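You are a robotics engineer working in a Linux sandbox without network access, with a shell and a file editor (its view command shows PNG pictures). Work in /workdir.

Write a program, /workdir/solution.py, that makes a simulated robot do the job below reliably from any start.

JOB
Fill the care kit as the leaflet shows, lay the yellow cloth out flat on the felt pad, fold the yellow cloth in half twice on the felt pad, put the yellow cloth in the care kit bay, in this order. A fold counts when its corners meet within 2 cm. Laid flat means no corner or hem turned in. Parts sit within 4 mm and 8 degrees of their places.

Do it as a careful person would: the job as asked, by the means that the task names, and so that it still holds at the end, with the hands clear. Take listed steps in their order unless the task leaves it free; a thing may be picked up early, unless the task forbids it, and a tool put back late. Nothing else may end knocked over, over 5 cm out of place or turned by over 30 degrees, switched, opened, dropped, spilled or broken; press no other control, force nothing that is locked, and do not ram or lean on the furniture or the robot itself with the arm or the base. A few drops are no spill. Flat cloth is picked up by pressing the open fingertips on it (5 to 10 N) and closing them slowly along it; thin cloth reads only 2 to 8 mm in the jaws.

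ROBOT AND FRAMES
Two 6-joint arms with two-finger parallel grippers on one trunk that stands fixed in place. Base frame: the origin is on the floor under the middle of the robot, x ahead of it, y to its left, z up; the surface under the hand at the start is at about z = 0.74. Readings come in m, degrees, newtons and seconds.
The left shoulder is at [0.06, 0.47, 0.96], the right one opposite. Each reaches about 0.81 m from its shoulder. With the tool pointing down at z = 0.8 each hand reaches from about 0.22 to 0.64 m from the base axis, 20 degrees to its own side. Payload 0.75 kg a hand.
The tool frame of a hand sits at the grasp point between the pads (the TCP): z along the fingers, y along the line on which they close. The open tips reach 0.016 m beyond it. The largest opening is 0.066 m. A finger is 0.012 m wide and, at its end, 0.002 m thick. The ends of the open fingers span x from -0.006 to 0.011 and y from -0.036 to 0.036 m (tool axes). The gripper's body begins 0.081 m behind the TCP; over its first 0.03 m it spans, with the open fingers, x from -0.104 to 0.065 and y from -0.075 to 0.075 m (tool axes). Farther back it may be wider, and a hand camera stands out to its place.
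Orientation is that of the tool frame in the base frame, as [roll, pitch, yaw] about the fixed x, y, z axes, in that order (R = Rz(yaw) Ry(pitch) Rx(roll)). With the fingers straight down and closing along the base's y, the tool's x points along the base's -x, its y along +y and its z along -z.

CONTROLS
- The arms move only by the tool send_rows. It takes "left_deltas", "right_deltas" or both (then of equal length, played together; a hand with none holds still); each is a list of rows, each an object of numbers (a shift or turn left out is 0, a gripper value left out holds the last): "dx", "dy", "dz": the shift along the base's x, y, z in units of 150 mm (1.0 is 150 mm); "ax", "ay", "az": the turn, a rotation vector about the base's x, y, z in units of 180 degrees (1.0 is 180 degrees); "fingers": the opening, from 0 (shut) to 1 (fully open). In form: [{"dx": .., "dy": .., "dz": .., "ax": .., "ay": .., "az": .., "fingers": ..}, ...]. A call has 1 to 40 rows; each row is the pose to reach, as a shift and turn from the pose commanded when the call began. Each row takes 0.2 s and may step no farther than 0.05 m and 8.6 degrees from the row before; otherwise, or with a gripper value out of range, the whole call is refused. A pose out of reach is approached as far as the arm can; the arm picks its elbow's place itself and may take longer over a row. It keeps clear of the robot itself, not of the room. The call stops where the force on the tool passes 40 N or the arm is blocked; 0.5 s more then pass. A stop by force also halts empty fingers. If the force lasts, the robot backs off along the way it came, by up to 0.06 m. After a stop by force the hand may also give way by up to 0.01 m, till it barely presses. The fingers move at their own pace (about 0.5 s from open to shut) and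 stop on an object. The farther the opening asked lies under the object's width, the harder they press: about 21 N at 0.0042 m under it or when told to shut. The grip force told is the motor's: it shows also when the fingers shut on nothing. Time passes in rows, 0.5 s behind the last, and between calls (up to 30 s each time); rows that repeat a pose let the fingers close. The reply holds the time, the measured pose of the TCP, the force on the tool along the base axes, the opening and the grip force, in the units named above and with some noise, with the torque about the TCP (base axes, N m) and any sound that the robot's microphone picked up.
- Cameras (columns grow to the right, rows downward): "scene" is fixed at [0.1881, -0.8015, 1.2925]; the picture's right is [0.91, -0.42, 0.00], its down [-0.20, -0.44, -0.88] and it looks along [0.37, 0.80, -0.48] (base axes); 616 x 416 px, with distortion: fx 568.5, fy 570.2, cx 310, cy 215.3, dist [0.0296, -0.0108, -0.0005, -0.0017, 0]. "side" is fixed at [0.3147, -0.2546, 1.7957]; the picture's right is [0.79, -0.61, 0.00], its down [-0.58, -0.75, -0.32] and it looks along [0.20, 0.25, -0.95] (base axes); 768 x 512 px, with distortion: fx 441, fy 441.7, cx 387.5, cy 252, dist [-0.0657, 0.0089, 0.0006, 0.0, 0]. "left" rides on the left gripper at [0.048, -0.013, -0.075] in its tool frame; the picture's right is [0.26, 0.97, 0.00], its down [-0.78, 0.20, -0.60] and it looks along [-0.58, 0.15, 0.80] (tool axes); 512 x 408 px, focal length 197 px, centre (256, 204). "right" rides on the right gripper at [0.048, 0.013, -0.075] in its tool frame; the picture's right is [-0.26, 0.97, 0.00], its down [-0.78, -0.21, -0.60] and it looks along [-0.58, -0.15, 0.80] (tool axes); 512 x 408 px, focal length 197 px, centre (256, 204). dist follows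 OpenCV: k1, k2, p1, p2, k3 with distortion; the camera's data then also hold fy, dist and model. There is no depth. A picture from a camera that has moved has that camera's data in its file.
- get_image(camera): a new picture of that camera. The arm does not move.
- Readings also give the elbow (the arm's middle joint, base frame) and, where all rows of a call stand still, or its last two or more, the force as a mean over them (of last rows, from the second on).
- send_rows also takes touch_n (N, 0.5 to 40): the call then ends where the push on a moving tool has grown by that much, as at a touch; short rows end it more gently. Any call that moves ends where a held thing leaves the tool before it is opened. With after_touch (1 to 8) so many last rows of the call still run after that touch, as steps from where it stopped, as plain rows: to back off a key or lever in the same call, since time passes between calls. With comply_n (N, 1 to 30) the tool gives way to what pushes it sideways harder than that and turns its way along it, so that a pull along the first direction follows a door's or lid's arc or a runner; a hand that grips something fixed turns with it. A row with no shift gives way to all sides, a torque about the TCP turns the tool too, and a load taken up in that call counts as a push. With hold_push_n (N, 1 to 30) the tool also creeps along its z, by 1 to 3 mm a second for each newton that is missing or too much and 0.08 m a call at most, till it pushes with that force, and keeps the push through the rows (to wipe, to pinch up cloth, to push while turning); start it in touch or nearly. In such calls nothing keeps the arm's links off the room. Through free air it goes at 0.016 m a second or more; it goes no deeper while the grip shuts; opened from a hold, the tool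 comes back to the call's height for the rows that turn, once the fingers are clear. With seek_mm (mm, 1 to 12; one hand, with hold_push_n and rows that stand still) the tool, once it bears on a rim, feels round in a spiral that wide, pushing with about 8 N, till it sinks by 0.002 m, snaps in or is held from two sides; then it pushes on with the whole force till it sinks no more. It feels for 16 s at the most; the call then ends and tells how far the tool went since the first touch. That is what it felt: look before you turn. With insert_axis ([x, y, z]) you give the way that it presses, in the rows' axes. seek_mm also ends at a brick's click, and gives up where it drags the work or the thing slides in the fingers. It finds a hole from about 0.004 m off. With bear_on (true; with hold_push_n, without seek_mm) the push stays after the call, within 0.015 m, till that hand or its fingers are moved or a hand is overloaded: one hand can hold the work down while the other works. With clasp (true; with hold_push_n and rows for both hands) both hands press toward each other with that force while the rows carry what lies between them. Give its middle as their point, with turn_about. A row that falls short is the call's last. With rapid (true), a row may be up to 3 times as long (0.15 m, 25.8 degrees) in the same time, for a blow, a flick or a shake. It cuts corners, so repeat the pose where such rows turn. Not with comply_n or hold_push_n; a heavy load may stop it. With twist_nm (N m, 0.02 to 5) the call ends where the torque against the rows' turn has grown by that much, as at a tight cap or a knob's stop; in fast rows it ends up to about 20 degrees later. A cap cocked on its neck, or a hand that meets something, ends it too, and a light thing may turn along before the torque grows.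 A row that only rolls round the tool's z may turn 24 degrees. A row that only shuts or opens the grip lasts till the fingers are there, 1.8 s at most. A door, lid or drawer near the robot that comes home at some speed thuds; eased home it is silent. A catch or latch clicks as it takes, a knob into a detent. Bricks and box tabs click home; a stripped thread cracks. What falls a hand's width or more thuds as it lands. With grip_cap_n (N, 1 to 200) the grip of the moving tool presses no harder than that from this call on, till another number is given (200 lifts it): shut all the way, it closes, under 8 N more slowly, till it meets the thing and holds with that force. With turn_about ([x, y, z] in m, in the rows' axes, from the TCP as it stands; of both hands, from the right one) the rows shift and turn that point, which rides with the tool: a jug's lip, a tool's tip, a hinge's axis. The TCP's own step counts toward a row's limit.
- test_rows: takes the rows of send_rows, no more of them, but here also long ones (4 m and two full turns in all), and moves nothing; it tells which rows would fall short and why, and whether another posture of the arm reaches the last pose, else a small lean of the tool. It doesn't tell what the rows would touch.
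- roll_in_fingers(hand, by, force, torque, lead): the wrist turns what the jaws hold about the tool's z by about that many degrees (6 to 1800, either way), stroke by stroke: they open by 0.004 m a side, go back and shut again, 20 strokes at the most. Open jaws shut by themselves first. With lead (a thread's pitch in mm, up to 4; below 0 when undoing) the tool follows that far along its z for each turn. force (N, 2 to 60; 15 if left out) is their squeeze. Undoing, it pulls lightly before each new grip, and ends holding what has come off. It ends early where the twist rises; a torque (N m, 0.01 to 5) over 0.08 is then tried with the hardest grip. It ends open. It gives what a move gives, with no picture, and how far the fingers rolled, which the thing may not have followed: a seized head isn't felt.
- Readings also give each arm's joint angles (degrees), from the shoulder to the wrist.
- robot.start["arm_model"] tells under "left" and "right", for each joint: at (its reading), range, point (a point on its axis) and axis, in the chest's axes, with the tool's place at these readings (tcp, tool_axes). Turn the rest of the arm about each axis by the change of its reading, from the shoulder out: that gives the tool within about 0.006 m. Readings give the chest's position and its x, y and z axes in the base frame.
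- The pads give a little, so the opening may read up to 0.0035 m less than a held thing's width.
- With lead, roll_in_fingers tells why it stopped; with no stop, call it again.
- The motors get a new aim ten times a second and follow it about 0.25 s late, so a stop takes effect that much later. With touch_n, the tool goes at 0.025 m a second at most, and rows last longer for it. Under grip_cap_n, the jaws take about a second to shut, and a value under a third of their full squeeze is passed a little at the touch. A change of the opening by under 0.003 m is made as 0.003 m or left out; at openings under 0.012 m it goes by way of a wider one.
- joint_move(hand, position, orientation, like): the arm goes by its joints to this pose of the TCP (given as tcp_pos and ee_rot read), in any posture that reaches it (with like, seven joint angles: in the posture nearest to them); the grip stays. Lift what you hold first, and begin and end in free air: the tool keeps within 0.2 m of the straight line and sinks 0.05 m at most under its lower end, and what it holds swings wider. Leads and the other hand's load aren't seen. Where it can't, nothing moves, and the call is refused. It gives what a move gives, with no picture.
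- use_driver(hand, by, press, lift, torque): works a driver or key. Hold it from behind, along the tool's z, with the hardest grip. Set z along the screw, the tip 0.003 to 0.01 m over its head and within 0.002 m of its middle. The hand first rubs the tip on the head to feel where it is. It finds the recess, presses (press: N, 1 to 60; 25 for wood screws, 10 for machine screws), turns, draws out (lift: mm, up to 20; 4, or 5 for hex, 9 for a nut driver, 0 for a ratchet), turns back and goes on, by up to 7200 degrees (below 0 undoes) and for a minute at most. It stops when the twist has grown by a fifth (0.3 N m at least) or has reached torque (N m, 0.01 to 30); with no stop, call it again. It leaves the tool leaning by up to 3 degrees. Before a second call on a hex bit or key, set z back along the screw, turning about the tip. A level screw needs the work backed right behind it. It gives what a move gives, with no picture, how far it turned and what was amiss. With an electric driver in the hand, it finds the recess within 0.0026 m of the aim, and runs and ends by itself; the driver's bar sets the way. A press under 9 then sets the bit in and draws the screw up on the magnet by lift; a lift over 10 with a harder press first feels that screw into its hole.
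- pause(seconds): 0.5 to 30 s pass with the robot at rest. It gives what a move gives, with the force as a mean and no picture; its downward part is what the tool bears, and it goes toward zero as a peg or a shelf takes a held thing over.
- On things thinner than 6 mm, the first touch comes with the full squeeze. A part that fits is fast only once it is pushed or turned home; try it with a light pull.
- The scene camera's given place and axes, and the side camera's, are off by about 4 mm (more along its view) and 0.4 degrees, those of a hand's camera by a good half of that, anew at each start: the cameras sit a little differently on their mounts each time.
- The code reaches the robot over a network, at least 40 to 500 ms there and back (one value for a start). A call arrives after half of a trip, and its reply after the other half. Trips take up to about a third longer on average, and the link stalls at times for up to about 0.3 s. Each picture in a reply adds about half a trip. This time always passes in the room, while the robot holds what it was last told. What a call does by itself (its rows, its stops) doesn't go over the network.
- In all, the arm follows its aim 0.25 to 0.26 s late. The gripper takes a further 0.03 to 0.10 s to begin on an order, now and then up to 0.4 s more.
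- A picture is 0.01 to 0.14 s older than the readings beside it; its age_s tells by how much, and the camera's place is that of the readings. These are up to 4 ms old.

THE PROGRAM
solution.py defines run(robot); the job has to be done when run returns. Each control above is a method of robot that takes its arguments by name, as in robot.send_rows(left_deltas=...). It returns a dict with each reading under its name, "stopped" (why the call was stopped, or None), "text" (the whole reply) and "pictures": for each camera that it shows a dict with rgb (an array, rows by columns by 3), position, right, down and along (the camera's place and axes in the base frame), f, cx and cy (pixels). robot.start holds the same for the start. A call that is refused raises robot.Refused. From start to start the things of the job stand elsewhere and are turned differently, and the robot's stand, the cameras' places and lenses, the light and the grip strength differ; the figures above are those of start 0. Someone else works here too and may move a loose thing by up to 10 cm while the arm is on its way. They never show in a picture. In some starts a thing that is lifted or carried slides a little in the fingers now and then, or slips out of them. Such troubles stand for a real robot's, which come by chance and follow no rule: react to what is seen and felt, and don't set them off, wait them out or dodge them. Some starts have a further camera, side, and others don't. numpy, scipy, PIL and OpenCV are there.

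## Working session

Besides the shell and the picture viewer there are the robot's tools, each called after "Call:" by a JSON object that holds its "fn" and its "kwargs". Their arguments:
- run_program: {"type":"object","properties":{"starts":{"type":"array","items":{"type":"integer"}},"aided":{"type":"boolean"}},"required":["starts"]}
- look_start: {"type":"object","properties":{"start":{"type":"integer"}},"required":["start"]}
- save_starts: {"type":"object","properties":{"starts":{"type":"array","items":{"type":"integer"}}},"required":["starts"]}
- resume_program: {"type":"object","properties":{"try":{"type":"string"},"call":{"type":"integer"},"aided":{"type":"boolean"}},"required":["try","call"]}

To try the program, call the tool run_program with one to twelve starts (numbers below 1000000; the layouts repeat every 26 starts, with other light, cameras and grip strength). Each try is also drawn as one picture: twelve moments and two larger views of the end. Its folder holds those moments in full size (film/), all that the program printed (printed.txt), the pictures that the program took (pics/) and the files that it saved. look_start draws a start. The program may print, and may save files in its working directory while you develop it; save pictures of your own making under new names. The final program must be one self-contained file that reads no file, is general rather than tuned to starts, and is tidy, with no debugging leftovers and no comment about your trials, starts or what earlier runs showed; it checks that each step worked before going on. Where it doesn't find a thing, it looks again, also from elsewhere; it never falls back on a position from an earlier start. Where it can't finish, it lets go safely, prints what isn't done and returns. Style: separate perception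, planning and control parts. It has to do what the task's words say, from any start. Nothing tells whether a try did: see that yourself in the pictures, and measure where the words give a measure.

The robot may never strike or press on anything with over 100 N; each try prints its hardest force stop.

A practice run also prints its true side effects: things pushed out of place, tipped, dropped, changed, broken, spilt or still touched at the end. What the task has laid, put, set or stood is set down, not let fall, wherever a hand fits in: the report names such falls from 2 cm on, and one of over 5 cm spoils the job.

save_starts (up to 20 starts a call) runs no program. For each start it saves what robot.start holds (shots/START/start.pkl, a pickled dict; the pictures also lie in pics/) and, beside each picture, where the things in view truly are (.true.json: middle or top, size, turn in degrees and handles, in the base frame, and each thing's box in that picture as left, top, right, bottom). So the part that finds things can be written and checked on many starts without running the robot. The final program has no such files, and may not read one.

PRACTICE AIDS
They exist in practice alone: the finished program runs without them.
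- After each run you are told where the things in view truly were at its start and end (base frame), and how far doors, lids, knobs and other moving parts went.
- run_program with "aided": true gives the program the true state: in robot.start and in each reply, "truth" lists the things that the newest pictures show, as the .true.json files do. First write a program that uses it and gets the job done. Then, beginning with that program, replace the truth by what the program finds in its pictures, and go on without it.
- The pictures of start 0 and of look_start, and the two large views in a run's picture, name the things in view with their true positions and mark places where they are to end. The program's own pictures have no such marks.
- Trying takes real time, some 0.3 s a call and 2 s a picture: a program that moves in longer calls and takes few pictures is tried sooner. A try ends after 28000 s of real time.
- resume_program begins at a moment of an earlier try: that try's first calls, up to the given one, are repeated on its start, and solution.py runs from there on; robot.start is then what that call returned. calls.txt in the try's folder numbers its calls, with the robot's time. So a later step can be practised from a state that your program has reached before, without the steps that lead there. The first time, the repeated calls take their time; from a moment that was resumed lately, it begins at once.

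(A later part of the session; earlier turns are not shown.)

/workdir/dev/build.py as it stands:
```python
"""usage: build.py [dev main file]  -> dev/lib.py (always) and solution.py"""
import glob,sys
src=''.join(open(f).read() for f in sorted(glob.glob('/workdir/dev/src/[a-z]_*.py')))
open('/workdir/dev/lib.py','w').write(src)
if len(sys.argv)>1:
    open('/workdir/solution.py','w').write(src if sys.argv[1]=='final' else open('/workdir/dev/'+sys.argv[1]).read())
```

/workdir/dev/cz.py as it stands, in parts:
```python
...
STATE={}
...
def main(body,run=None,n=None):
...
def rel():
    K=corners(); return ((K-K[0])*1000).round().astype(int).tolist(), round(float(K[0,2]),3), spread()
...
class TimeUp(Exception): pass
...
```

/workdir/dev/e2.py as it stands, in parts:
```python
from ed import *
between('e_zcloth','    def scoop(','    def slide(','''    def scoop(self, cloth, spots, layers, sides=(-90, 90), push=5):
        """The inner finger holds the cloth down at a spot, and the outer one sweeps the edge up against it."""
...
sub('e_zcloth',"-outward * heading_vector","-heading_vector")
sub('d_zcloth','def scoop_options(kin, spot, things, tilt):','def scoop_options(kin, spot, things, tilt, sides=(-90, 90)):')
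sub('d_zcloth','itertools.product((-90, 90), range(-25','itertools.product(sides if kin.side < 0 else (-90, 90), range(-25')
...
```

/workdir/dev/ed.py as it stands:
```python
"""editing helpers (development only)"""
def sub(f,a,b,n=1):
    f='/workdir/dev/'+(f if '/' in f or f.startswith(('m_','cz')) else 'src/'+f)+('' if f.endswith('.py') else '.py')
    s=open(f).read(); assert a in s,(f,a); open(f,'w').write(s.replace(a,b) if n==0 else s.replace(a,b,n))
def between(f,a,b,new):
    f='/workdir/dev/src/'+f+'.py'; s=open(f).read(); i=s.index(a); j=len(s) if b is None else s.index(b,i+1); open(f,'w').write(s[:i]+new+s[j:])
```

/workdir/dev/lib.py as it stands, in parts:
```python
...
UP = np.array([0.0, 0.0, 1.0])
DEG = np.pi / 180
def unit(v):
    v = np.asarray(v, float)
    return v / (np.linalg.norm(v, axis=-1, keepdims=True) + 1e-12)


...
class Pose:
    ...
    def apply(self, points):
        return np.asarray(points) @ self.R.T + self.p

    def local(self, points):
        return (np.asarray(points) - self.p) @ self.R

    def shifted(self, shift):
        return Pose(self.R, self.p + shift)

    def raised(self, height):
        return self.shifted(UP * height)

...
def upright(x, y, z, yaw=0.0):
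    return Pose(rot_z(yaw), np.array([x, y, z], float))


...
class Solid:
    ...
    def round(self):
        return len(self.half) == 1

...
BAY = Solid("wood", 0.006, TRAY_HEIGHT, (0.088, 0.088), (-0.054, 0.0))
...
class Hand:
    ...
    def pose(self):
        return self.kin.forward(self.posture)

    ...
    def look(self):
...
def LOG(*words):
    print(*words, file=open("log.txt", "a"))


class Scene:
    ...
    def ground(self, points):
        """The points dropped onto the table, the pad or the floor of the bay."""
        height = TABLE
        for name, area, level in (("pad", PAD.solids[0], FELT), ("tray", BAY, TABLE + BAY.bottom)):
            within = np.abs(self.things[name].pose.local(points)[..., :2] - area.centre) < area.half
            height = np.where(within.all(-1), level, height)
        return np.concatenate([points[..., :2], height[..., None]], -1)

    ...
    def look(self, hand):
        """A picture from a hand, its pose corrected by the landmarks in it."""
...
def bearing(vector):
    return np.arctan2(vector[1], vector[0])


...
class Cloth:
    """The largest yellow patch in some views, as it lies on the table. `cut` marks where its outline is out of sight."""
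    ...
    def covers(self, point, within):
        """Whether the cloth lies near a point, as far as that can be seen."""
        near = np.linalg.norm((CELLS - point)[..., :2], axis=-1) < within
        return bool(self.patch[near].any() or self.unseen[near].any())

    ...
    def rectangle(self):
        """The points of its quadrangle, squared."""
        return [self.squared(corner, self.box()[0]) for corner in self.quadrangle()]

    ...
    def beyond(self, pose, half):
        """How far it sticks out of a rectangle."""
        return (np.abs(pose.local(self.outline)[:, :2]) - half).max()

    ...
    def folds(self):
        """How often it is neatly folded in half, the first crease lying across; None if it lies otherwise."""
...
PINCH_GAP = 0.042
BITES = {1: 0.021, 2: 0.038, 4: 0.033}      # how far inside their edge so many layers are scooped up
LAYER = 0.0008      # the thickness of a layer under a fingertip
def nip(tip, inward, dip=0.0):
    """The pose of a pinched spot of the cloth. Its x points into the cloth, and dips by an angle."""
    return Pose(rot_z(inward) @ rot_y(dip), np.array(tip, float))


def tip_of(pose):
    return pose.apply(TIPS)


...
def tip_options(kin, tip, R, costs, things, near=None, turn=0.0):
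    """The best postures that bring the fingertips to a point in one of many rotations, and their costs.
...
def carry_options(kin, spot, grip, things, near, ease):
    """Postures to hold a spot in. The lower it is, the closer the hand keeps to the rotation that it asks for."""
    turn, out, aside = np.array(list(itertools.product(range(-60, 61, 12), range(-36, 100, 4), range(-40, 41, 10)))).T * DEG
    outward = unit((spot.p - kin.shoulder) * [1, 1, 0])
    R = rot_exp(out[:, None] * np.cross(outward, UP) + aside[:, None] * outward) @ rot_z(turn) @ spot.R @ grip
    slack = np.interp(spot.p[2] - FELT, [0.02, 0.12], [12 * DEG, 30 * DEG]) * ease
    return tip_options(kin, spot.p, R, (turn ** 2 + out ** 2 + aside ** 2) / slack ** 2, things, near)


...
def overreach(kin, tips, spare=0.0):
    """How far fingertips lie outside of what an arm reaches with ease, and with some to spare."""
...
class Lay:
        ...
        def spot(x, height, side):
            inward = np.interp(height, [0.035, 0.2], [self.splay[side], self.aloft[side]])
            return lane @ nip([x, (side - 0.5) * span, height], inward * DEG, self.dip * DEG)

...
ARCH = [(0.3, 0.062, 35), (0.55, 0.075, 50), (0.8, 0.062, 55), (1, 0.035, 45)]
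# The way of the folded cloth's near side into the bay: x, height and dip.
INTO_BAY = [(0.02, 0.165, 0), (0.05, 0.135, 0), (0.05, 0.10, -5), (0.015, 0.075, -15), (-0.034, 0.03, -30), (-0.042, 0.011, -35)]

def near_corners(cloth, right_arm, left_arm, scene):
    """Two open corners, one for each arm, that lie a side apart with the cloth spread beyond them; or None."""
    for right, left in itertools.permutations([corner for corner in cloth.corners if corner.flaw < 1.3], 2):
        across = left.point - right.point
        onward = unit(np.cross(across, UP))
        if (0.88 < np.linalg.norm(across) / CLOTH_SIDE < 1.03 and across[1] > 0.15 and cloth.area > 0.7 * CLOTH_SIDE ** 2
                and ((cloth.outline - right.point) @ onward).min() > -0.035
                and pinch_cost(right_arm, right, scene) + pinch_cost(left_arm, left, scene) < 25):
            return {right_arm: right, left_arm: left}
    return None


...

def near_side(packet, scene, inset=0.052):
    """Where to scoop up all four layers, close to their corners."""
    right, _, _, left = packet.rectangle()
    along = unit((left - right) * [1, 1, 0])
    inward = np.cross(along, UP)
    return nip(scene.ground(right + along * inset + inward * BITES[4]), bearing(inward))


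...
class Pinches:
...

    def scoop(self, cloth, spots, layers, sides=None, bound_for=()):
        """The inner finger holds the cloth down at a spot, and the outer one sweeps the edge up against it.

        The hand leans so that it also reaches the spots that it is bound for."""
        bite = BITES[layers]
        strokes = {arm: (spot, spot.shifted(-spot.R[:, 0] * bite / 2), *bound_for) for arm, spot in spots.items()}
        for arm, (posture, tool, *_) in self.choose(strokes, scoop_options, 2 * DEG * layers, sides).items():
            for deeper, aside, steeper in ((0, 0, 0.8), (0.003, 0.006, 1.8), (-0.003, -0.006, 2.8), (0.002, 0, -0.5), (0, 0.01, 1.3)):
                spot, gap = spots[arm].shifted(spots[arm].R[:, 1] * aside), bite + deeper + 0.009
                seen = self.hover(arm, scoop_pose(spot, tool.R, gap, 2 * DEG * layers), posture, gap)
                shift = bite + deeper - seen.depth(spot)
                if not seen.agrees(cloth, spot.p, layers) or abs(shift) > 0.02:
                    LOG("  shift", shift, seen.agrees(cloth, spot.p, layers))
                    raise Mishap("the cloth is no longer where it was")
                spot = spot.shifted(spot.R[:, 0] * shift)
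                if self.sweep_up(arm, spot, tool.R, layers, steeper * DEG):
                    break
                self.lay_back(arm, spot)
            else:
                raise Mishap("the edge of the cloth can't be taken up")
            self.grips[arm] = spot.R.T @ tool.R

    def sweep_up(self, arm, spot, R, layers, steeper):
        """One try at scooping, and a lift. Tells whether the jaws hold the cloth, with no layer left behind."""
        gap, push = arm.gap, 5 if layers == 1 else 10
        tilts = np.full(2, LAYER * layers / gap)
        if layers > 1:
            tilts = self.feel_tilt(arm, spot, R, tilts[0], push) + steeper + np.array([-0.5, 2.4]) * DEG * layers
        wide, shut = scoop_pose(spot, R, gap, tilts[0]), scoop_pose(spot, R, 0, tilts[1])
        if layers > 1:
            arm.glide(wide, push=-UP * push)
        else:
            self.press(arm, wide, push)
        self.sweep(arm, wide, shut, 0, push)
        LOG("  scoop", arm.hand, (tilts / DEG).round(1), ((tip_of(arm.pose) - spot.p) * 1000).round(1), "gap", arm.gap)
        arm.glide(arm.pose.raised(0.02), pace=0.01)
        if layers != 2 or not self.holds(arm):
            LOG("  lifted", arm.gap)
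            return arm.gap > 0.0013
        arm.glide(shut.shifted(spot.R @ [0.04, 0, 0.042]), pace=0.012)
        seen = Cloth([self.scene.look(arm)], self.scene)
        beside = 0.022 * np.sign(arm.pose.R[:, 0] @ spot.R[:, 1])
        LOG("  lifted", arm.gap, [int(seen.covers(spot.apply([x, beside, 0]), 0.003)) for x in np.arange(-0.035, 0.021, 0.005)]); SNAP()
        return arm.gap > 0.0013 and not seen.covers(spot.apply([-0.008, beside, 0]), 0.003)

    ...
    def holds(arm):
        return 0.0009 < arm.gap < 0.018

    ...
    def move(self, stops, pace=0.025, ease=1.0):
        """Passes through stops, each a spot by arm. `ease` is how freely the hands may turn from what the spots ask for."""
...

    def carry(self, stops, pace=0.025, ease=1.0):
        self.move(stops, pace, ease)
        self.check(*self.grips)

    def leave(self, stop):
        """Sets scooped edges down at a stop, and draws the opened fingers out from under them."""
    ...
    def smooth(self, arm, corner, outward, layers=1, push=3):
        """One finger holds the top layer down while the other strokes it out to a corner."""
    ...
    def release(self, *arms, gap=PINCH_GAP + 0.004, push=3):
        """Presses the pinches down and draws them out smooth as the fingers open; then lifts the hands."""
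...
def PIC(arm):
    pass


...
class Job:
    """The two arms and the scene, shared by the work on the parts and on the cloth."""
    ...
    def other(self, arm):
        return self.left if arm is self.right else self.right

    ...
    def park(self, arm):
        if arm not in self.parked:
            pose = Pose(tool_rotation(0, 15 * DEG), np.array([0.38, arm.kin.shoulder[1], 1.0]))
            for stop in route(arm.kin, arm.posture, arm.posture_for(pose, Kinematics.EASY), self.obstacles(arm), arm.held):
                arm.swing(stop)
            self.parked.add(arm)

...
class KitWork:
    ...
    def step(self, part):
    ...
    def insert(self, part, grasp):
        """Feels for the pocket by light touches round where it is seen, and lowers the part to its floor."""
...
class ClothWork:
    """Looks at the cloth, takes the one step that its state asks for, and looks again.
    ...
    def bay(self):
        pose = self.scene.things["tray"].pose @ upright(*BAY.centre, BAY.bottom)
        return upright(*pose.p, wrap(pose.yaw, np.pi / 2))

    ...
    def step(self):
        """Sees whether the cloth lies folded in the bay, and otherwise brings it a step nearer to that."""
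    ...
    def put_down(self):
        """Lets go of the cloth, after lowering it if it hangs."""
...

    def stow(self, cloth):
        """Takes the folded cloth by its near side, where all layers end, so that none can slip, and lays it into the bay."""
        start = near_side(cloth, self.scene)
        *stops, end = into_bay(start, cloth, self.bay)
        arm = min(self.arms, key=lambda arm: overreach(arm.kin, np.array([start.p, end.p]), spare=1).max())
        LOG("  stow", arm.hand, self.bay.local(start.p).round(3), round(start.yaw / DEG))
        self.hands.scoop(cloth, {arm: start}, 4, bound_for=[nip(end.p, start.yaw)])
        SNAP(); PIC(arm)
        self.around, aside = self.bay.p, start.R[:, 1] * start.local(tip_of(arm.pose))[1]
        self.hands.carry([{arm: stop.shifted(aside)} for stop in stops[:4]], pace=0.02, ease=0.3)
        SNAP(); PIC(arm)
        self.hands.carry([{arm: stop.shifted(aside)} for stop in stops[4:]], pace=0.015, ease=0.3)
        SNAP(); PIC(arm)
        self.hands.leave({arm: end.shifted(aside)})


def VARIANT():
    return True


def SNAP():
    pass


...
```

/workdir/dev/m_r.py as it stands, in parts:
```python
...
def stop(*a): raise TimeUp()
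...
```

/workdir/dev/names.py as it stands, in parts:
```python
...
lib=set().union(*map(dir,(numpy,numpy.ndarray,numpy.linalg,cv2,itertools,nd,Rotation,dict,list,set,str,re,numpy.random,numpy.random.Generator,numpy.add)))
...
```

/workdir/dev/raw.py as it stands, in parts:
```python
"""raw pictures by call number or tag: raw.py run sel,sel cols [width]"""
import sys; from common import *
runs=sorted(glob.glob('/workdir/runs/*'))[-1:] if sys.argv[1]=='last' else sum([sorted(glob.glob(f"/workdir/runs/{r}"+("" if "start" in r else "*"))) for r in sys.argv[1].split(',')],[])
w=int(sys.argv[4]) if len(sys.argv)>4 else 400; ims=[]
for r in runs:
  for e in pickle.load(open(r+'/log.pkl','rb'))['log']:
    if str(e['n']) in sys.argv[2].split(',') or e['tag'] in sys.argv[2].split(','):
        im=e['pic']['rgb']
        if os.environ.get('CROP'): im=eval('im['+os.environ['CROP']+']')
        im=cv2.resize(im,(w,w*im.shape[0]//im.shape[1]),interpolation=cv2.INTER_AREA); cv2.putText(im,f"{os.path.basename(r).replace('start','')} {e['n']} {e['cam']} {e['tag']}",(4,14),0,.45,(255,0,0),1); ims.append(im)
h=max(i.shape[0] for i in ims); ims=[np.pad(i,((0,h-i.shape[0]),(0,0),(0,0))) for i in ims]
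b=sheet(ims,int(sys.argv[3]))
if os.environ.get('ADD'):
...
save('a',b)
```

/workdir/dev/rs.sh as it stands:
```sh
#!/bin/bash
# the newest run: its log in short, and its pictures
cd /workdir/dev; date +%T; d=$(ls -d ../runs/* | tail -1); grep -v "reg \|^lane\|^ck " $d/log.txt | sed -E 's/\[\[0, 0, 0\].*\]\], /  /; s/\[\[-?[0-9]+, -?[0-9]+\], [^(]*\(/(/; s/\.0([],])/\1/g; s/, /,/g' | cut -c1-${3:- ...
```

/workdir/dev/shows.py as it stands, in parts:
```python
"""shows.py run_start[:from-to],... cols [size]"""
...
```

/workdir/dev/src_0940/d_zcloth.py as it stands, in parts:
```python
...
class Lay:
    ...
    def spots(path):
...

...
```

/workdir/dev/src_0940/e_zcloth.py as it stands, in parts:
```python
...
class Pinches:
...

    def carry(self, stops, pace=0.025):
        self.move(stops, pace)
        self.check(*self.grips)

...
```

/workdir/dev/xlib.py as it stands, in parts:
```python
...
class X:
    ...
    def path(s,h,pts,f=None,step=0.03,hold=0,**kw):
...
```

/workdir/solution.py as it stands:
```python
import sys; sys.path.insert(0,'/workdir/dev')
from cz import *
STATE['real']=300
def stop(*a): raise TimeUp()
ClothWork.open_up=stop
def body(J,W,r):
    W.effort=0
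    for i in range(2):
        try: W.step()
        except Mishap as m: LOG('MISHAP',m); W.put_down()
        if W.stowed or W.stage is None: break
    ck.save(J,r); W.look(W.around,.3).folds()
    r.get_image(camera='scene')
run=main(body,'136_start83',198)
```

```bash
cd /workdir/dev; grep "^ck" ../runs/143_start83/log.txt; head -3 ../runs/143_start83/calls.txt; sed -n '36,42p' ../runs/143_start83/calls.txt | cut -c1-100; cat > e.py <<'EOF'
from ed import *
between('d_zcloth','def near_side(',None,'''def open_side(packet, scene):
    """Where to scoop up all four layers."""
    near, far = packet.rectangle()[:2]
    inward = unit(np.cross(UP, far - near))
    return nip(scene.ground((near + far) / 2 + inward * BITES[4]), bearing(inward))


def into_bay(start, bay):
    """The stops that draw the folded cloth from a spot by its open side over the rim of the bay."""
    ahead = [stop for stop in INTO_BAY if stop[1] < max(0, bay.local(start.p)[1] - 0.01)]
    return [start.raised(0.028)] + [bay @ nip([x, y, z], 90 * DEG, dip * DEG) for x, y, z, dip in ahead]
''')
between('d_zcloth',"# The way of the folded cloth's near side",'def near_corners','''# The way of the folded cloth's open side into the bay: x, y, height and dip.
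INTO_BAY = [(-0.006, 0.14, 0.04, 0), (-0.006, 0.10, 0.046, 0), (-0.006, 0.02, 0.04, 0), (-0.006, -0.035, 0.026, -10), (-0.006, -0.04, 0.012, -20),
            (0.005, -0.046, 0.009, -25)]


''')
sub('d_zcloth','4: 0.033}','4: 0.028}')
between('g_cloth','    def stow(self, cloth):','def VARIANT','''    def stow(self, cloth):
        """Draws the folded cloth over the rim of the bay by its open side, so that no layer can slip."""
        start = open_side(cloth, self.scene)
        stops = into_bay(start, self.bay)
        arm = self.left if overreach(self.right.kin, start.p) > 0 or LEFT() else self.right
        LOG("  stow", arm.hand, self.bay.local(start.p).round(3), round(start.yaw / DEG))
        self.job.park(self.job.other(arm))
        self.hands.scoop(cloth, {arm: start}, 4)
        SNAP(); PIC(arm)
        self.around, aside = self.bay.p, start.R[:, 1] * start.local(tip_of(arm.pose))[1]
        self.hands.carry([{arm: stop.shifted(aside)} for stop in stops[:-1]], pace=0.015)
        SNAP()
        self.hands.carry([{arm: stop.shifted(aside)} for stop in stops[-1:]], pace=0.015)
        SNAP(); PIC(arm)
        self.hands.release(arm, gap=BITES[4] + 0.004, push=0)
        SNAP()


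def LEFT():
    return False


''')
sub('e_zcloth','''    def scoop(self, cloth, spots, layers, sides=None, bound_for=()):
        """The inner finger holds the cloth down at a spot, and the outer one sweeps the edge up against it.

        The hand leans so that it also reaches the spots that it is bound for."""
        bite = BITES[layers]
        strokes = {arm: (spot, spot.shifted(-spot.R[:, 0] * bite / 2), *bound_for) for arm, spot in spots.items()}
        for arm, (posture, tool, *_) in''','''    def scoop(self, cloth, spots, layers, sides=None):
        """The inner finger holds the cloth down at a spot, and the outer one sweeps the edge up against it."""
        bite = BITES[layers]
        strokes = {arm: (spot, spot.shifted(-spot.R[:, 0] * bite / 2)) for arm, spot in spots.items()}
        for arm, (posture, tool, _) in''')
sub('e_zcloth','''    def carry(self, stops, pace=0.025, ease=1.0):
        self.move(stops, pace, ease)''','''    def carry(self, stops, pace=0.025):
        self.move(stops, pace)''')
sub('d_zcloth','''    return tip_options(kin, spot.p, R, (turn ** 2 + out ** 2 + aside ** 2) / slack ** 2, things, near)''','''    firm = 1 + 8 * (spot.p[2] < FELT + 0.06) * FIRM()
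    return tip_options(kin, spot.p, R, (firm * turn ** 2 + out ** 2 + aside ** 2) / slack ** 2, things, near)


def FIRM():
    return 0''')
EOF
PYTHONPATH=. python e.py; cat rec.py | head -50; grep -n "" ../runs/142_start120/calls.txt | sed -n '214,218p' | cut -c1-100
```

```text
ck 199
ck 234
ck 264
ck 271
1 1.8 s joint_move
2 4.5 s joint_move
3 5.6 s send_rows
36 52.2 s joint_move
37 53.5 s send_rows
38 53.8 s get_image
39 57.0 s send_rows
40 58.1 s send_rows
41 61.3 s send_rows
42 67.4 s send_rows
"""recording wrapper round the robot (development only)"""
import pickle,time,numpy as np
MODEL=pickle.load(open('/workdir/shots/0/start.pkl','rb'))['arm_model']
class Rec:
    def __init__(s,robot):
        s._r=robot; s.Refused=robot.Refused; s.start=robot.start; s.log=[]; s.n=0; s.truth={}; s.last={k:v for k,v in robot.start.items() if k!='pictures'}; s.t0=time.time(); s.tag=''
        s._t(robot.start)
    def _t(s,r):
        for t in r.get('truth') or []: s.truth[t['name']]=t
    def __getattr__(s,name):
        f=getattr(s._r,name)
        def g(**kw):
            s.n+=1; r=f(**kw); s._t(r)
            if name=='get_image':
                c=kw['camera']; s.log.append(dict(cam=c,pic=r['pictures'][c],read=s.last,truth=dict(s.truth),tag=s.tag,n=s.n))
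            else: s.last={k:v for k,v in r.items() if k not in('pictures','truth')}
            return r
        return g
    def done(s,**extra):
        pickle.dump(dict(start=s.start,log=s.log,**extra),open('log.pkl','wb')); print('real',round(time.time()-s.t0),'sim',s.last['clock'],'calls',s.n,'pics',len(s.log))
214:214 360.6 s get_image
215:215 362.3 s send_rows
216:216 363.4 s pause
217:217 365.0 s joint_move
218:218 366.2 s send_rows
```

```bash
cd /workdir/dev; cat > m_r.py <<'EOF'
import sys; sys.path.insert(0,'/workdir/dev')
import lib
from cz import *
STATE['real']=300
lib.FIRM=lambda:1
def stop(*a): raise TimeUp()
ClothWork.open_up=stop
def body(J,W,r):
    W.effort=0; H=W.hands
    try:
        W.step()
        c=W.look(W.around,.3); c.folds(); LOG('beyond',c.beyond(W.bay,BAY.half))
        near,far=c.rectangle()[:2]; out=unit(np.cross(far-near,UP))
        H.smooth(J.right,(near+far)/2-out*.008,out,4); lib.SNAP()
        H.smooth(J.right,near-unit(near-c.middle)*.008,unit((near-c.middle)*[1,1,0]),4); lib.SNAP()
    except Mishap as m: LOG('MISHAP',m); W.put_down()
    W.look(W.around,.3).folds()
run=main(body,'142_start120',216)
EOF
cd ..; python dev/build.py m_r.py; python dev/names.py dev/lib.py
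```

```text
unused: ['__matmul__']
unknown attrs: ['Refused', 'get_image', 'start']
```

Call:
{"fn": "resume_program", "kwargs": {"try": "142_start120", "call": 216, "aided": true}}

```text
start 120: the program ran to its end; ended at 458 s after 63 calls; force stops 0; side effects: none; picture: runs/144_start120/film.png
truly, at the start (base frame, m): care kit tray middle [0.515, -0.061, 0.753], turned -85.0 degrees; small oil bottle middle [0.727, -0.144, 0.783], turned -94.0 degrees; beeswax tin middle [0.652, -0.327, 0.752], turned -58.0 degrees; round wax dauber middle [0.558, -0.222, 0.776], turned -66.0 degrees; cork rubbing block middle [0.557, -0.338, 0.756], turned -73.0 degrees; cream filler stick middle [0.39, -0.269, 0.774], turned -114.0 degrees; orange filler stick middle [0.448, -0.24, 0.774], turned -114.0 degrees; red filler stick middle [0.428, -0.286, 0.774], turned -114.0 degrees; black filler stick middle [0.41, -0.223, 0.774], turned -114.0 degrees; yellow cloth middle [0.539, 0.29, 0.763], its own corners [[0.505, 0.279, 0.744], [0.56, 0.209, 0.744], [0.48, 0.26, 0.769], [0.612, 0.382, 0.748]], 20% lying open; felt pad top [0.555, 0.265, 0.743], turned -90.0 degrees; care kit bay top [0.461, -0.066, 0.746], turned -85.0 degrees; wax stick block middle [0.419, -0.255, 0.749], turned -114.0 degrees
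truly, at the end (base frame, m): care kit tray middle [0.515, -0.061, 0.753], turned -85.0 degrees; small oil bottle middle [0.727, -0.144, 0.783], turned -94.0 degrees; beeswax tin middle [0.652, -0.327, 0.752], turned -58.0 degrees; round wax dauber middle [0.558, -0.222, 0.776], turned -66.0 degrees; cork rubbing block middle [0.557, -0.338, 0.756], turned -73.0 degrees; cream filler stick middle [0.39, -0.269, 0.774], turned -114.0 degrees; orange filler stick middle [0.448, -0.24, 0.774], turned -114.0 degrees; red filler stick middle [0.428, -0.286, 0.774], turned -114.0 degrees; black filler stick middle [0.41, -0.223, 0.774], turned -114.0 degrees; yellow cloth middle [0.457, -0.048, 0.755], its own corners [[0.397, -0.133, 0.747], [0.387, -0.125, 0.751], [0.356, 0.005, 0.774], [0.437, -0.081, 0.747]], 33% lying open; felt pad top [0.555, 0.265, 0.743], turned -90.0 degrees; care kit bay top [0.461, -0.066, 0.746], turned -85.0 degrees; wax stick block middle [0.419, -0.255, 0.749], turned -114.0 degrees
real 162 sim 458.3 calls 279 pics 19
```

```bash
cd /workdir/dev; ./rs.sh 5 330 230; PYTHONPATH=.:$PYTHONPATH ADD=1 python raw.py last snap 5 330
```

```text
14:00:39
shape 0.259 [146. 142.] [136,135,146,138] 0.98 [1.1,0.8,0.7,0.4] (0.27,  [8,8,8,11,17,18])
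[224] t=374 stow
  stow left [ 0.037  0.196 -0.003] 91
  choose 0.0 [[42,61,47,-6,77,45]]
  felt 4.5 5.0
  scoop left [ 3.3 14.9] [-6.4 -7.3  2.7] gap 0.0036
  lifted 0.0032
  snap [[475,121,765],[381,-470,982]] [[416,102,754],[411,105,756],[416,102,744],[434,100,746]] 0.0032 0.0658
  pic [475,121,765] [[416,102,754],[411,105,756],[416,102,744],[434,100,746]] 0.0032
  snap [[449,-113,757],[380,-470,982]] [[387,-128,751],[380,-118,758],[350,16,768],[432,-78,747]] 0.0029 0.0658
  snap [[461,-119,756],[380,-470,982]] [[399,-137,755],[392,-128,758],[355,-2,775],[441,-85,747]] 0.0029 0.0658
  pic [461,-119,756] [[399,-137,754],[392,-128,758],[355,-2,775],[441,-85,747]] 0.0029
  snap [[459,-121,838],[380,-470,982]] [[399,-134,747],[390,-125,754],[357,-2,775],[439,-79,747]] 0.0318 0.0658
shape 0.328 [204. 185.] [124,137,158,189] 0.68 [1,0.5,2,1] (0.32,  [15,68,68,116,129,141])
beyond 0.04263538458827121
  choose 0.1 [[45,59,50,-0,71,56]]
  pic [453,-95,750] [[399,-133,747],[388,-124,752],[356,4,775],[438,-80,747]] 0.0621
  snap [[381,470,982],[452,-97,801]] [[399,-133,747],[388,-124,751],[356,4,775],[438,-80,747]] 0.0658 0.0619
  choose 0.4 [[49,53,63,-4,65,-83]]
  pic [409,-95,751] [[397,-133,747],[387,-125,750],[355,5,774],[437,-81,747]] 0.0624
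  snap [[381,470,983],[409,-97,800]] [[397,-133,747],[387,-125,751],[356,5,774],[437,-81,747]] 0.0658 0.0622
shape 0.338 [203. 186.] [131,140,155,189] 0.7 [1,0.4,2.6,0.9] (0.33,  [13,66,67,121,136,146])
3
```

View /workdir/view/a.png

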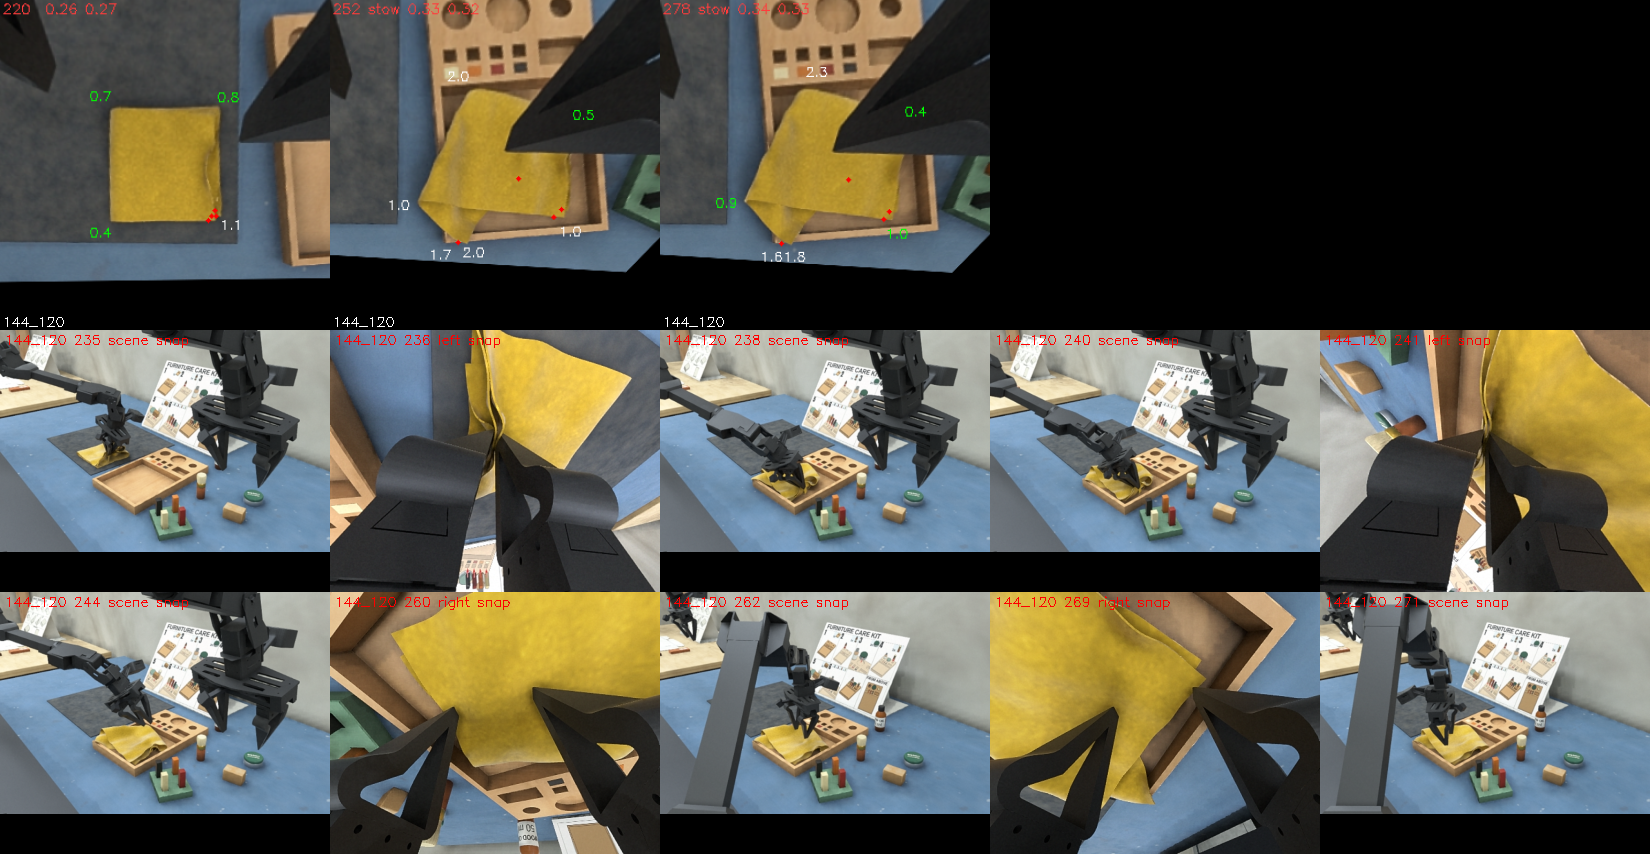

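```bash
cd /workdir/dev; cat > e.py <<'EOF'
from ed import *
between('d_zcloth','def open_side(',None,'''def creased_side(packet, scene):
    """Where to scoop up all four layers."""
    far, near = packet.rectangle()[2:]
    inward = unit(np.cross(UP, near - far))
    return nip(scene.ground((near + far) / 2 + inward * BITES[4]), bearing(inward))


def into_bay(start, bay):
    """The stops that lift the folded cloth by a spot till it hangs, and lay it into the bay from its lower end on."""
    lane = bay @ upright(0, 0, 0, -np.pi / 2)
    lift = [start @ nip([x, 0, z], 0) for x, z in ((0.015, 0.045), (0.05, 0.10), (0.07, 0.16))]
    return lift + [lane @ nip([x, 0, z], 0, dip * DEG) for x, z, dip in INTO_BAY]
''')
between('d_zcloth',"# The way of the folded cloth's open side",'def near_corners','''# The way of the folded cloth's creased side into the bay: x, height and dip.
INTO_BAY = [(0.02, 0.165, 0), (0.075, 0.135, 0), (0.058, 0.10, -5), (0.015, 0.072, -15), (-0.032, 0.03, -30), (-0.038, 0.011, -35)]


''')
sub('d_zcloth','4: 0.028}','4: 0.036}')
between('g_cloth','    def stow(self, cloth):','def VARIANT','''    def stow(self, cloth):
        """Takes the folded cloth by a creased side, where no layer can be left behind, and lays it into the bay."""
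        start = creased_side(cloth, self.scene)
        *stops, end = into_bay(start, self.bay)
        arm = self.left
        LOG("  stow", arm.hand, self.bay.local(start.p).round(3), round(start.yaw / DEG))
        self.job.park(self.job.other(arm))
        self.hands.scoop(cloth, {arm: start}, 4)
        SNAP(); PIC(arm)
        self.around, aside = self.bay.p, start.R[:, 1] * start.local(tip_of(arm.pose))[1]
        self.hands.carry([{arm: stop.shifted(aside)} for stop in stops[:5]], pace=0.02)
        SNAP(); PIC(arm)
        self.hands.carry([{arm: stop.shifted(aside)} for stop in stops[5:]], pace=0.015)
        SNAP(); PIC(arm)
        self.hands.leave({arm: end.shifted(aside)})


''')
EOF
PYTHONPATH=. python e.py; cat > m_r.py <<'EOF'
import sys; sys.path.insert(0,'/workdir/dev')
import lib
from cz import *
STATE['real']=300
lib.FIRM=lambda:1
def stop(*a): raise TimeUp()
ClothWork.open_up=stop
Job.find_tray=lambda s:0
def body(J,W,r):
    W.effort=0; H=W.hands
    try: W.step()
    except Mishap as m: LOG('MISHAP',m); W.put_down()
    c=W.look(W.around,.3); c.folds(); LOG('beyond',c.beyond(W.bay,BAY.half),lib.rel())
run=main(body,'142_start120',216)
EOF
cd ..; python dev/build.py m_r.py; python dev/names.py dev/lib.py
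```

```text
unused: ['__matmul__']
unknown attrs: ['Refused', 'get_image', 'start']
```

Call:
{"fn": "resume_program", "kwargs": {"try": "142_start120", "call": 216, "aided": true}}

```text
start 120: the program ran to its end; ended at 409 s after 31 calls; force stops 0; side effects: none; picture: runs/145_start120/film.png
truly, at the start (base frame, m): care kit tray middle [0.515, -0.061, 0.753], turned -85.0 degrees; small oil bottle middle [0.727, -0.144, 0.783], turned -94.0 degrees; beeswax tin middle [0.652, -0.327, 0.752], turned -58.0 degrees; round wax dauber middle [0.558, -0.222, 0.776], turned -66.0 degrees; cork rubbing block middle [0.557, -0.338, 0.756], turned -73.0 degrees; cream filler stick middle [0.39, -0.269, 0.774], turned -114.0 degrees; orange filler stick middle [0.448, -0.24, 0.774], turned -114.0 degrees; red filler stick middle [0.428, -0.286, 0.774], turned -114.0 degrees; black filler stick middle [0.41, -0.223, 0.774], turned -114.0 degrees; yellow cloth middle [0.539, 0.29, 0.763], its own corners [[0.505, 0.279, 0.744], [0.56, 0.209, 0.744], [0.48, 0.26, 0.769], [0.612, 0.382, 0.748]], 20% lying open; felt pad top [0.555, 0.265, 0.743], turned -90.0 degrees; care kit bay top [0.461, -0.066, 0.746], turned -85.0 degrees; wax stick block middle [0.419, -0.255, 0.749], turned -114.0 degrees
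truly, at the end (base frame, m): care kit tray middle [0.515, -0.061, 0.753], turned -85.0 degrees; small oil bottle middle [0.727, -0.144, 0.783], turned -94.0 degrees; beeswax tin middle [0.652, -0.327, 0.752], turned -58.0 degrees; round wax dauber middle [0.558, -0.222, 0.776], turned -66.0 degrees; cork rubbing block middle [0.557, -0.338, 0.756], turned -73.0 degrees; cream filler stick middle [0.39, -0.269, 0.774], turned -114.0 degrees; orange filler stick middle [0.448, -0.24, 0.774], turned -114.0 degrees; red filler stick middle [0.428, -0.286, 0.774], turned -114.0 degrees; black filler stick middle [0.41, -0.223, 0.774], turned -114.0 degrees; yellow cloth middle [0.48, -0.085, 0.762], its own corners [[0.535, -0.057, 0.749], [0.446, -0.152, 0.757], [0.422, -0.107, 0.748], [0.465, 0.003, 0.747]], 20% lying open; felt pad top [0.555, 0.265, 0.743], turned -90.0 degrees; care kit bay top [0.461, -0.066, 0.746], turned -85.0 degrees; wax stick block middle [0.419, -0.255, 0.749], turned -114.0 degrees
Traceback (most recent call last):
  File "/workdir/dev/cz.py", line 48, in run_
    try: body(J,J.W,r)
         ~~~~^^^^^^^^^
  File "solution.py", line 13, in body
    c=W.look(W.around,.3); c.folds(); LOG('beyond',c.beyond(W.bay,BAY.half),lib.rel())
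                                                                            ^^^^^^^
AttributeError: module 'lib' has no attribute 'rel'. Did you mean: 're'?

real 114 sim 408.6 calls 247 pics 10
```

```bash
cd /workdir/dev; ./rs.sh 5 330 230; PYTHONPATH=.:$PYTHONPATH ADD=1 python raw.py last snap 4 420
```

```text
14:04:26
shape 0.258 [147. 141.] [138,138,146,139] 0.98 [1,0.5,0.8,0.5] (0.27,  [8,8,8,11,17,18])
[220] t=367 stow
  stow left [ 0.043  0.27  -0.003] -90
  choose 0.0 [[29,43,84,9,49,23]]
  felt 2.9 4.1
  scoop left [ 1.7 13.3] [2.3 4.2 1.9] gap 0.0081
  lifted 0.0081
  snap [[484,205,764],[379,-471,983]] [[419,102,751],[416,111,757],[417,98,744],[425,96,747]] 0.0081 0.0156
  pic [484,205,764] [[419,102,751],[416,111,757],[417,98,744],[425,96,747]] 0.0081
  snap [[467,-148,885],[379,-471,984]] [[533,-56,748],[448,-152,767],[424,-118,747],[461,2,748]] 0.0079 0.0156
  pic [467,-148,885] [[533,-56,748],[448,-152,767],[424,-118,747],[461,2,748]] 0.0079
  snap [[460,-40,775],[379,-471,984]] [[535,-57,749],[446,-154,757],[422,-107,747],[464,2,747]] 0.0083 0.0156
  pic [460,-40,775] [[535,-57,749],[446,-154,757],[422,-107,747],[464,2,747]] 0.0083
  leave [[-0,-1,-0]]
  snap [[460,-36,757],[379,-471,984]] [[535,-57,747],[445,-149,761],[422,-107,748],[465,3,747]] 0.0083 0.0156
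shape 0.204 [129. 153.] [104,140,109,114] 0.81 [2.1,0.8,3.8,0.6] (0.2,  [52,92,118,124,130,156])
2
```

View /workdir/view/a.png

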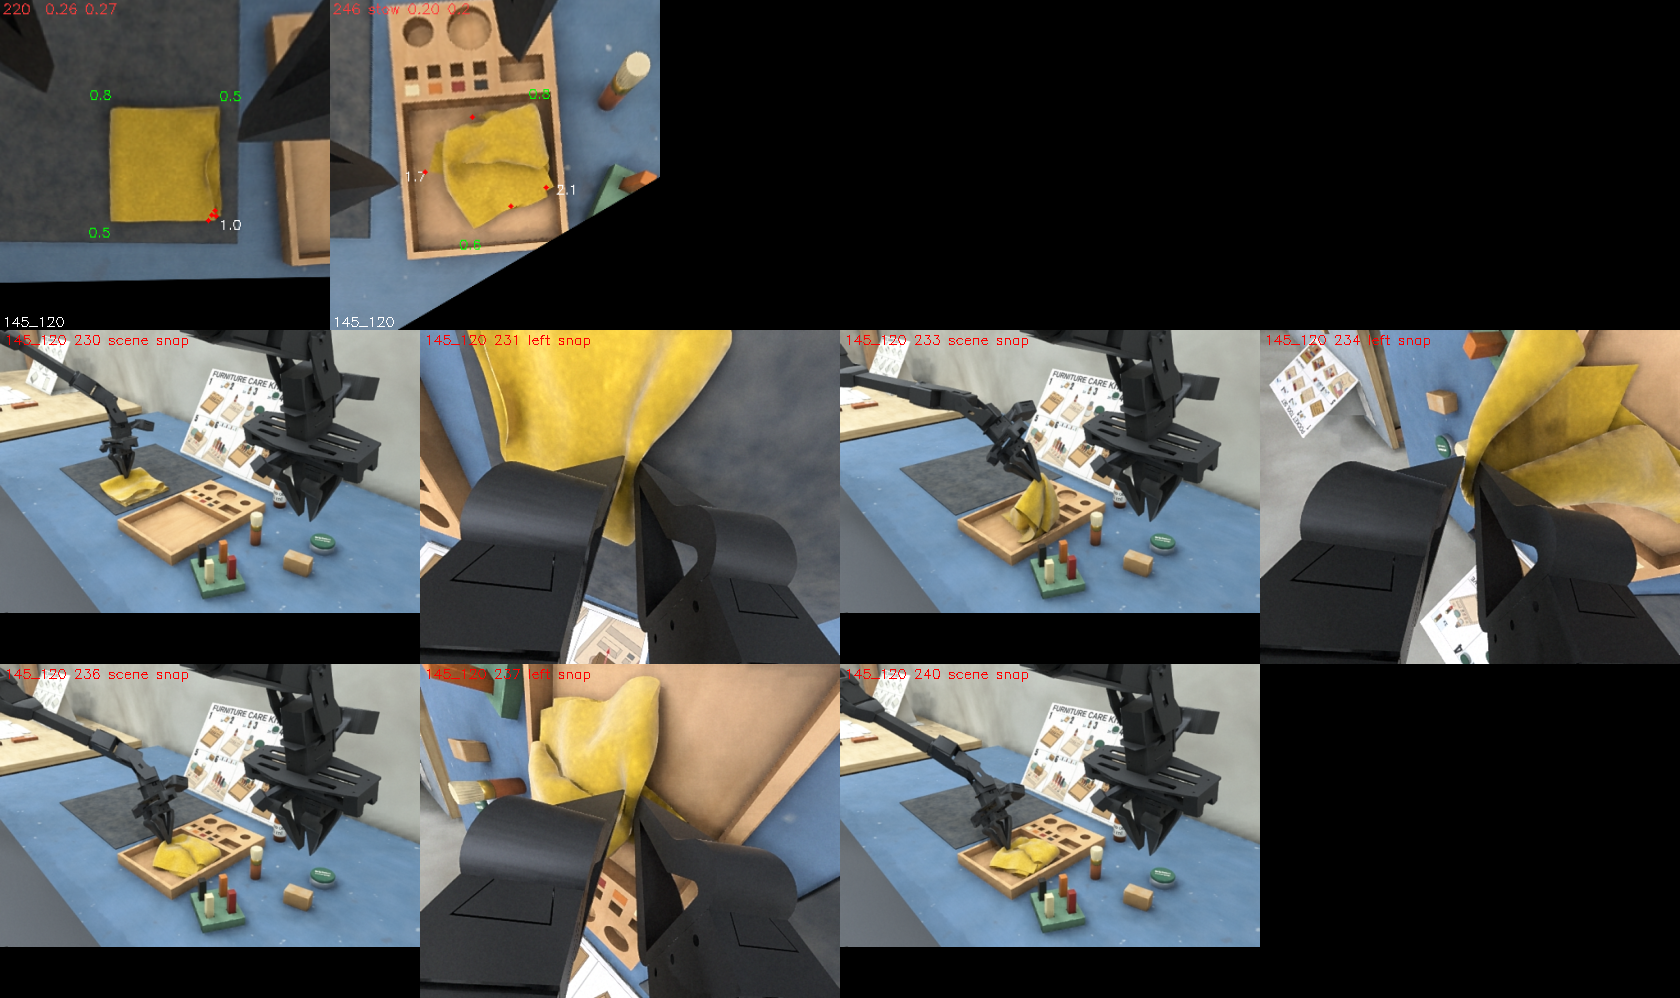

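```bash
cd /workdir/dev; cat > e.py <<'EOF'
from ed import *
between('d_zcloth','def creased_side(',None,'''def open_side(packet, scene):
    """Where to scoop up all four layers."""
    near, far = packet.rectangle()[:2]
    inward = unit(np.cross(UP, far - near))
    return nip(scene.ground((near + far) / 2 + inward * BITES[4]), bearing(inward))


def into_bay(start, bay):
    """The stops that draw the folded cloth from a spot by its open side over the rim of the bay."""
    ahead = [stop for stop in INTO_BAY if stop[1] < max(0, bay.local(start.p)[1] - 0.01)]
    return [start.raised(0.028)] + [bay @ nip([x, y, z], 90 * DEG, dip * DEG) for x, y, z, dip in ahead]
''')
between('d_zcloth',"# The way of the folded cloth's creased side",'def near_corners','''# The way of the folded cloth's open side into the bay: x, y, height and dip.
INTO_BAY = [(-0.004, 0.14, 0.04, 0), (-0.004, 0.10, 0.046, 0), (-0.004, 0.02, 0.04, 0), (-0.004, -0.028, 0.026, -10), (-0.004, -0.033, 0.01, -20),
            (0.007, -0.038, 0.008, -25)]


''')
sub('d_zcloth','4: 0.036}','4: 0.038}')
between('g_cloth','    def stow(self, cloth):','def VARIANT','''    def stow(self, cloth):
        """Draws the folded cloth over the rim of the bay by its open side, so that no layer can slip."""
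        start = open_side(cloth, self.scene)
        stops = into_bay(start, self.bay)
        arm = self.left if overreach(self.right.kin, start.p) > 0 else self.right
        LOG("  stow", arm.hand, self.bay.local(start.p).round(3), round(start.yaw / DEG))
        self.job.park(self.job.other(arm))
        self.hands.scoop(cloth, {arm: start}, 4)
        self.around, aside = self.bay.p, start.R[:, 1] * start.local(tip_of(arm.pose))[1]
        self.hands.carry([{arm: stop.shifted(aside)} for stop in stops[:-1]], pace=0.015)
        SNAP()
        self.hands.carry([{arm: stop.shifted(aside)} for stop in stops[-1:]], pace=0.015)
        SNAP(); PIC(arm)
        self.hands.release(arm, gap=BITES[4] + 0.004, push=0)
        SNAP()


''')
sub('e_zcloth','steeper + np.array([-0.5, 2.4]) * DEG * layers','steeper + np.array([-1, 2.4 * layers]) * DEG')
sub('e_zcloth','''        if layers != 2 or not self.holds(arm):''','''        if layers == 4:
            seen = Cloth([self.scene.look(arm)], self.scene)
            for beside in np.array([0.016, 0.026]) * np.sign(arm.pose.R[:, 0] @ spot.R[:, 1]):
                LOG("  under", [int(seen.covers(spot.apply([x, beside, 0]), 0.002)) for x in np.arange(-0.045, 0.001, 0.005)])
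            SNAP()
        if layers != 2 or not self.holds(arm):''')
EOF
PYTHONPATH=. python e.py; cat > m_r.py <<'EOF'
import sys; sys.path.insert(0,'/workdir/dev')
import lib
from cz import *
STATE['real']=300
lib.FIRM=lambda:1
def stop(*a): raise TimeUp()
ClothWork.open_up=stop
Job.find_tray=lambda s:0
def body(J,W,r):
    W.effort=0; H=W.hands
    try:
        W.step()
        c=W.look(W.around,.3); c.folds(); LOG('beyond',c.beyond(W.bay,BAY.half))
        near,far=c.rectangle()[:2]; out=unit(np.cross(far-near,UP))
        H.smooth(J.right,(near+far)/2-out*.006,out,4,6)
    except Mishap as m: LOG('MISHAP',m); W.put_down()
run=main(body,'142_start120',216)
EOF
cd ..; python dev/build.py m_r.py; python dev/names.py dev/lib.py
```

```text
unused: ['__matmul__']
unknown attrs: ['Refused', 'get_image', 'start']
```

Call:
{"fn": "resume_program", "kwargs": {"try": "142_start120", "call": 216, "aided": true}}

```text
start 120: the program ran to its end; ended at 418 s after 36 calls; force stops 0; side effects: none; picture: runs/146_start120/film.png
truly, at the start (base frame, m): care kit tray middle [0.515, -0.061, 0.753], turned -85.0 degrees; small oil bottle middle [0.727, -0.144, 0.783], turned -94.0 degrees; beeswax tin middle [0.652, -0.327, 0.752], turned -58.0 degrees; round wax dauber middle [0.558, -0.222, 0.776], turned -66.0 degrees; cork rubbing block middle [0.557, -0.338, 0.756], turned -73.0 degrees; cream filler stick middle [0.39, -0.269, 0.774], turned -114.0 degrees; orange filler stick middle [0.448, -0.24, 0.774], turned -114.0 degrees; red filler stick middle [0.428, -0.286, 0.774], turned -114.0 degrees; black filler stick middle [0.41, -0.223, 0.774], turned -114.0 degrees; yellow cloth middle [0.539, 0.29, 0.763], its own corners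 [[0.505, 0.279, 0.744], [0.56, 0.209, 0.744], [0.48, 0.26, 0.769], [0.612, 0.382, 0.748]], 20% lying open; felt pad top [0.555, 0.265, 0.743], turned -90.0 degrees; care kit bay top [0.461, -0.066, 0.746], turned -85.0 degrees; wax stick block middle [0.419, -0.255, 0.749], turned -114.0 degrees
truly, at the end (base frame, m): care kit tray middle [0.515, -0.061, 0.753], turned -85.0 degrees; small oil bottle middle [0.727, -0.144, 0.783], turned -94.0 degrees; beeswax tin middle [0.652, -0.327, 0.752], turned -58.0 degrees; round wax dauber middle [0.558, -0.222, 0.776], turned -66.0 degrees; cork rubbing block middle [0.557, -0.338, 0.756], turned -73.0 degrees; cream filler stick middle [0.39, -0.269, 0.774], turned -114.0 degrees; orange filler stick middle [0.448, -0.24, 0.774], turned -114.0 degrees; red filler stick middle [0.428, -0.286, 0.774], turned -114.0 degrees; black filler stick middle [0.41, -0.223, 0.774], turned -114.0 degrees; yellow cloth middle [0.471, -0.07, 0.751], its own corners [[0.414, -0.146, 0.756], [0.403, -0.138, 0.759], [0.425, -0.14, 0.747], [0.424, -0.149, 0.75]], 28% lying open; felt pad top [0.555, 0.265, 0.743], turned -90.0 degrees; care kit bay top [0.461, -0.066, 0.746], turned -85.0 degrees; wax stick block middle [0.419, -0.255, 0.749], turned -114.0 degrees; leaflet middle [0.852, 0.117, 0.873], turned -88.0 degrees
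real 190 sim 417.4 calls 252 pics 11
```

```bash
cd /workdir/dev; ./rs.sh 5 330 230; PYTHONPATH=.:$PYTHONPATH ADD=1 python raw.py last stow,snap 5 380
```

```text
14:09:18
shape 0.258 [146. 141.] [136,136,146,138] 0.98 [1.1,0.8,0.7,0.4] (0.27,  [8,8,8,11,17,18])
[220] t=367 stow
  stow left [ 0.038  0.206 -0.003] 91
  choose 0.0 [[41,62,46,-5,79,44]]
  felt 3.1 3.9
  scoop left [ 2.9 13.5] [-0.8 -5.7  1.9] gap 0.0042
  under [0,0,0,0,0,0,0,0,0,0]
  under [0,0,0,0,0,0,0,0,0,0]
  snap [[480,132,764],[379,-471,983]] [[421,124,795],[411,128,795],[434,107,758],[436,113,782]] 0.0039 0.0156
  lifted 0.0039
  snap [[458,-106,758],[379,-471,984]] [[398,-121,775],[392,-121,771],[417,-131,747],[420,-132,769]] 0.0037 0.0156
  snap [[469,-113,759],[379,-471,984]] [[410,-125,778],[404,-129,774],[430,-141,747],[433,-139,772]] 0.0037 0.0156
  pic [469,-113,759] [[410,-125,778],[404,-129,774],[430,-141,747],[433,-139,772]] 0.0037
  snap [[467,-114,841],[379,-471,984]] [[414,-144,759],[404,-136,763],[428,-138,747],[427,-148,749]] 0.0417 0.0156
shape 0.268 [150. 150.] [134,134,146,143] 0.93 [1.9,0.8,0.8,0.4] (0.27,  [10,13,17,19,29,29])
beyond -0.0033633505509979983
  choose 0.0 [[44,59,49,-0,71,38]]
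  pic [471,-105,750] [[414,-146,755],[402,-139,754],[425,-139,747],[424,-148,750]] 0.0622
2
```

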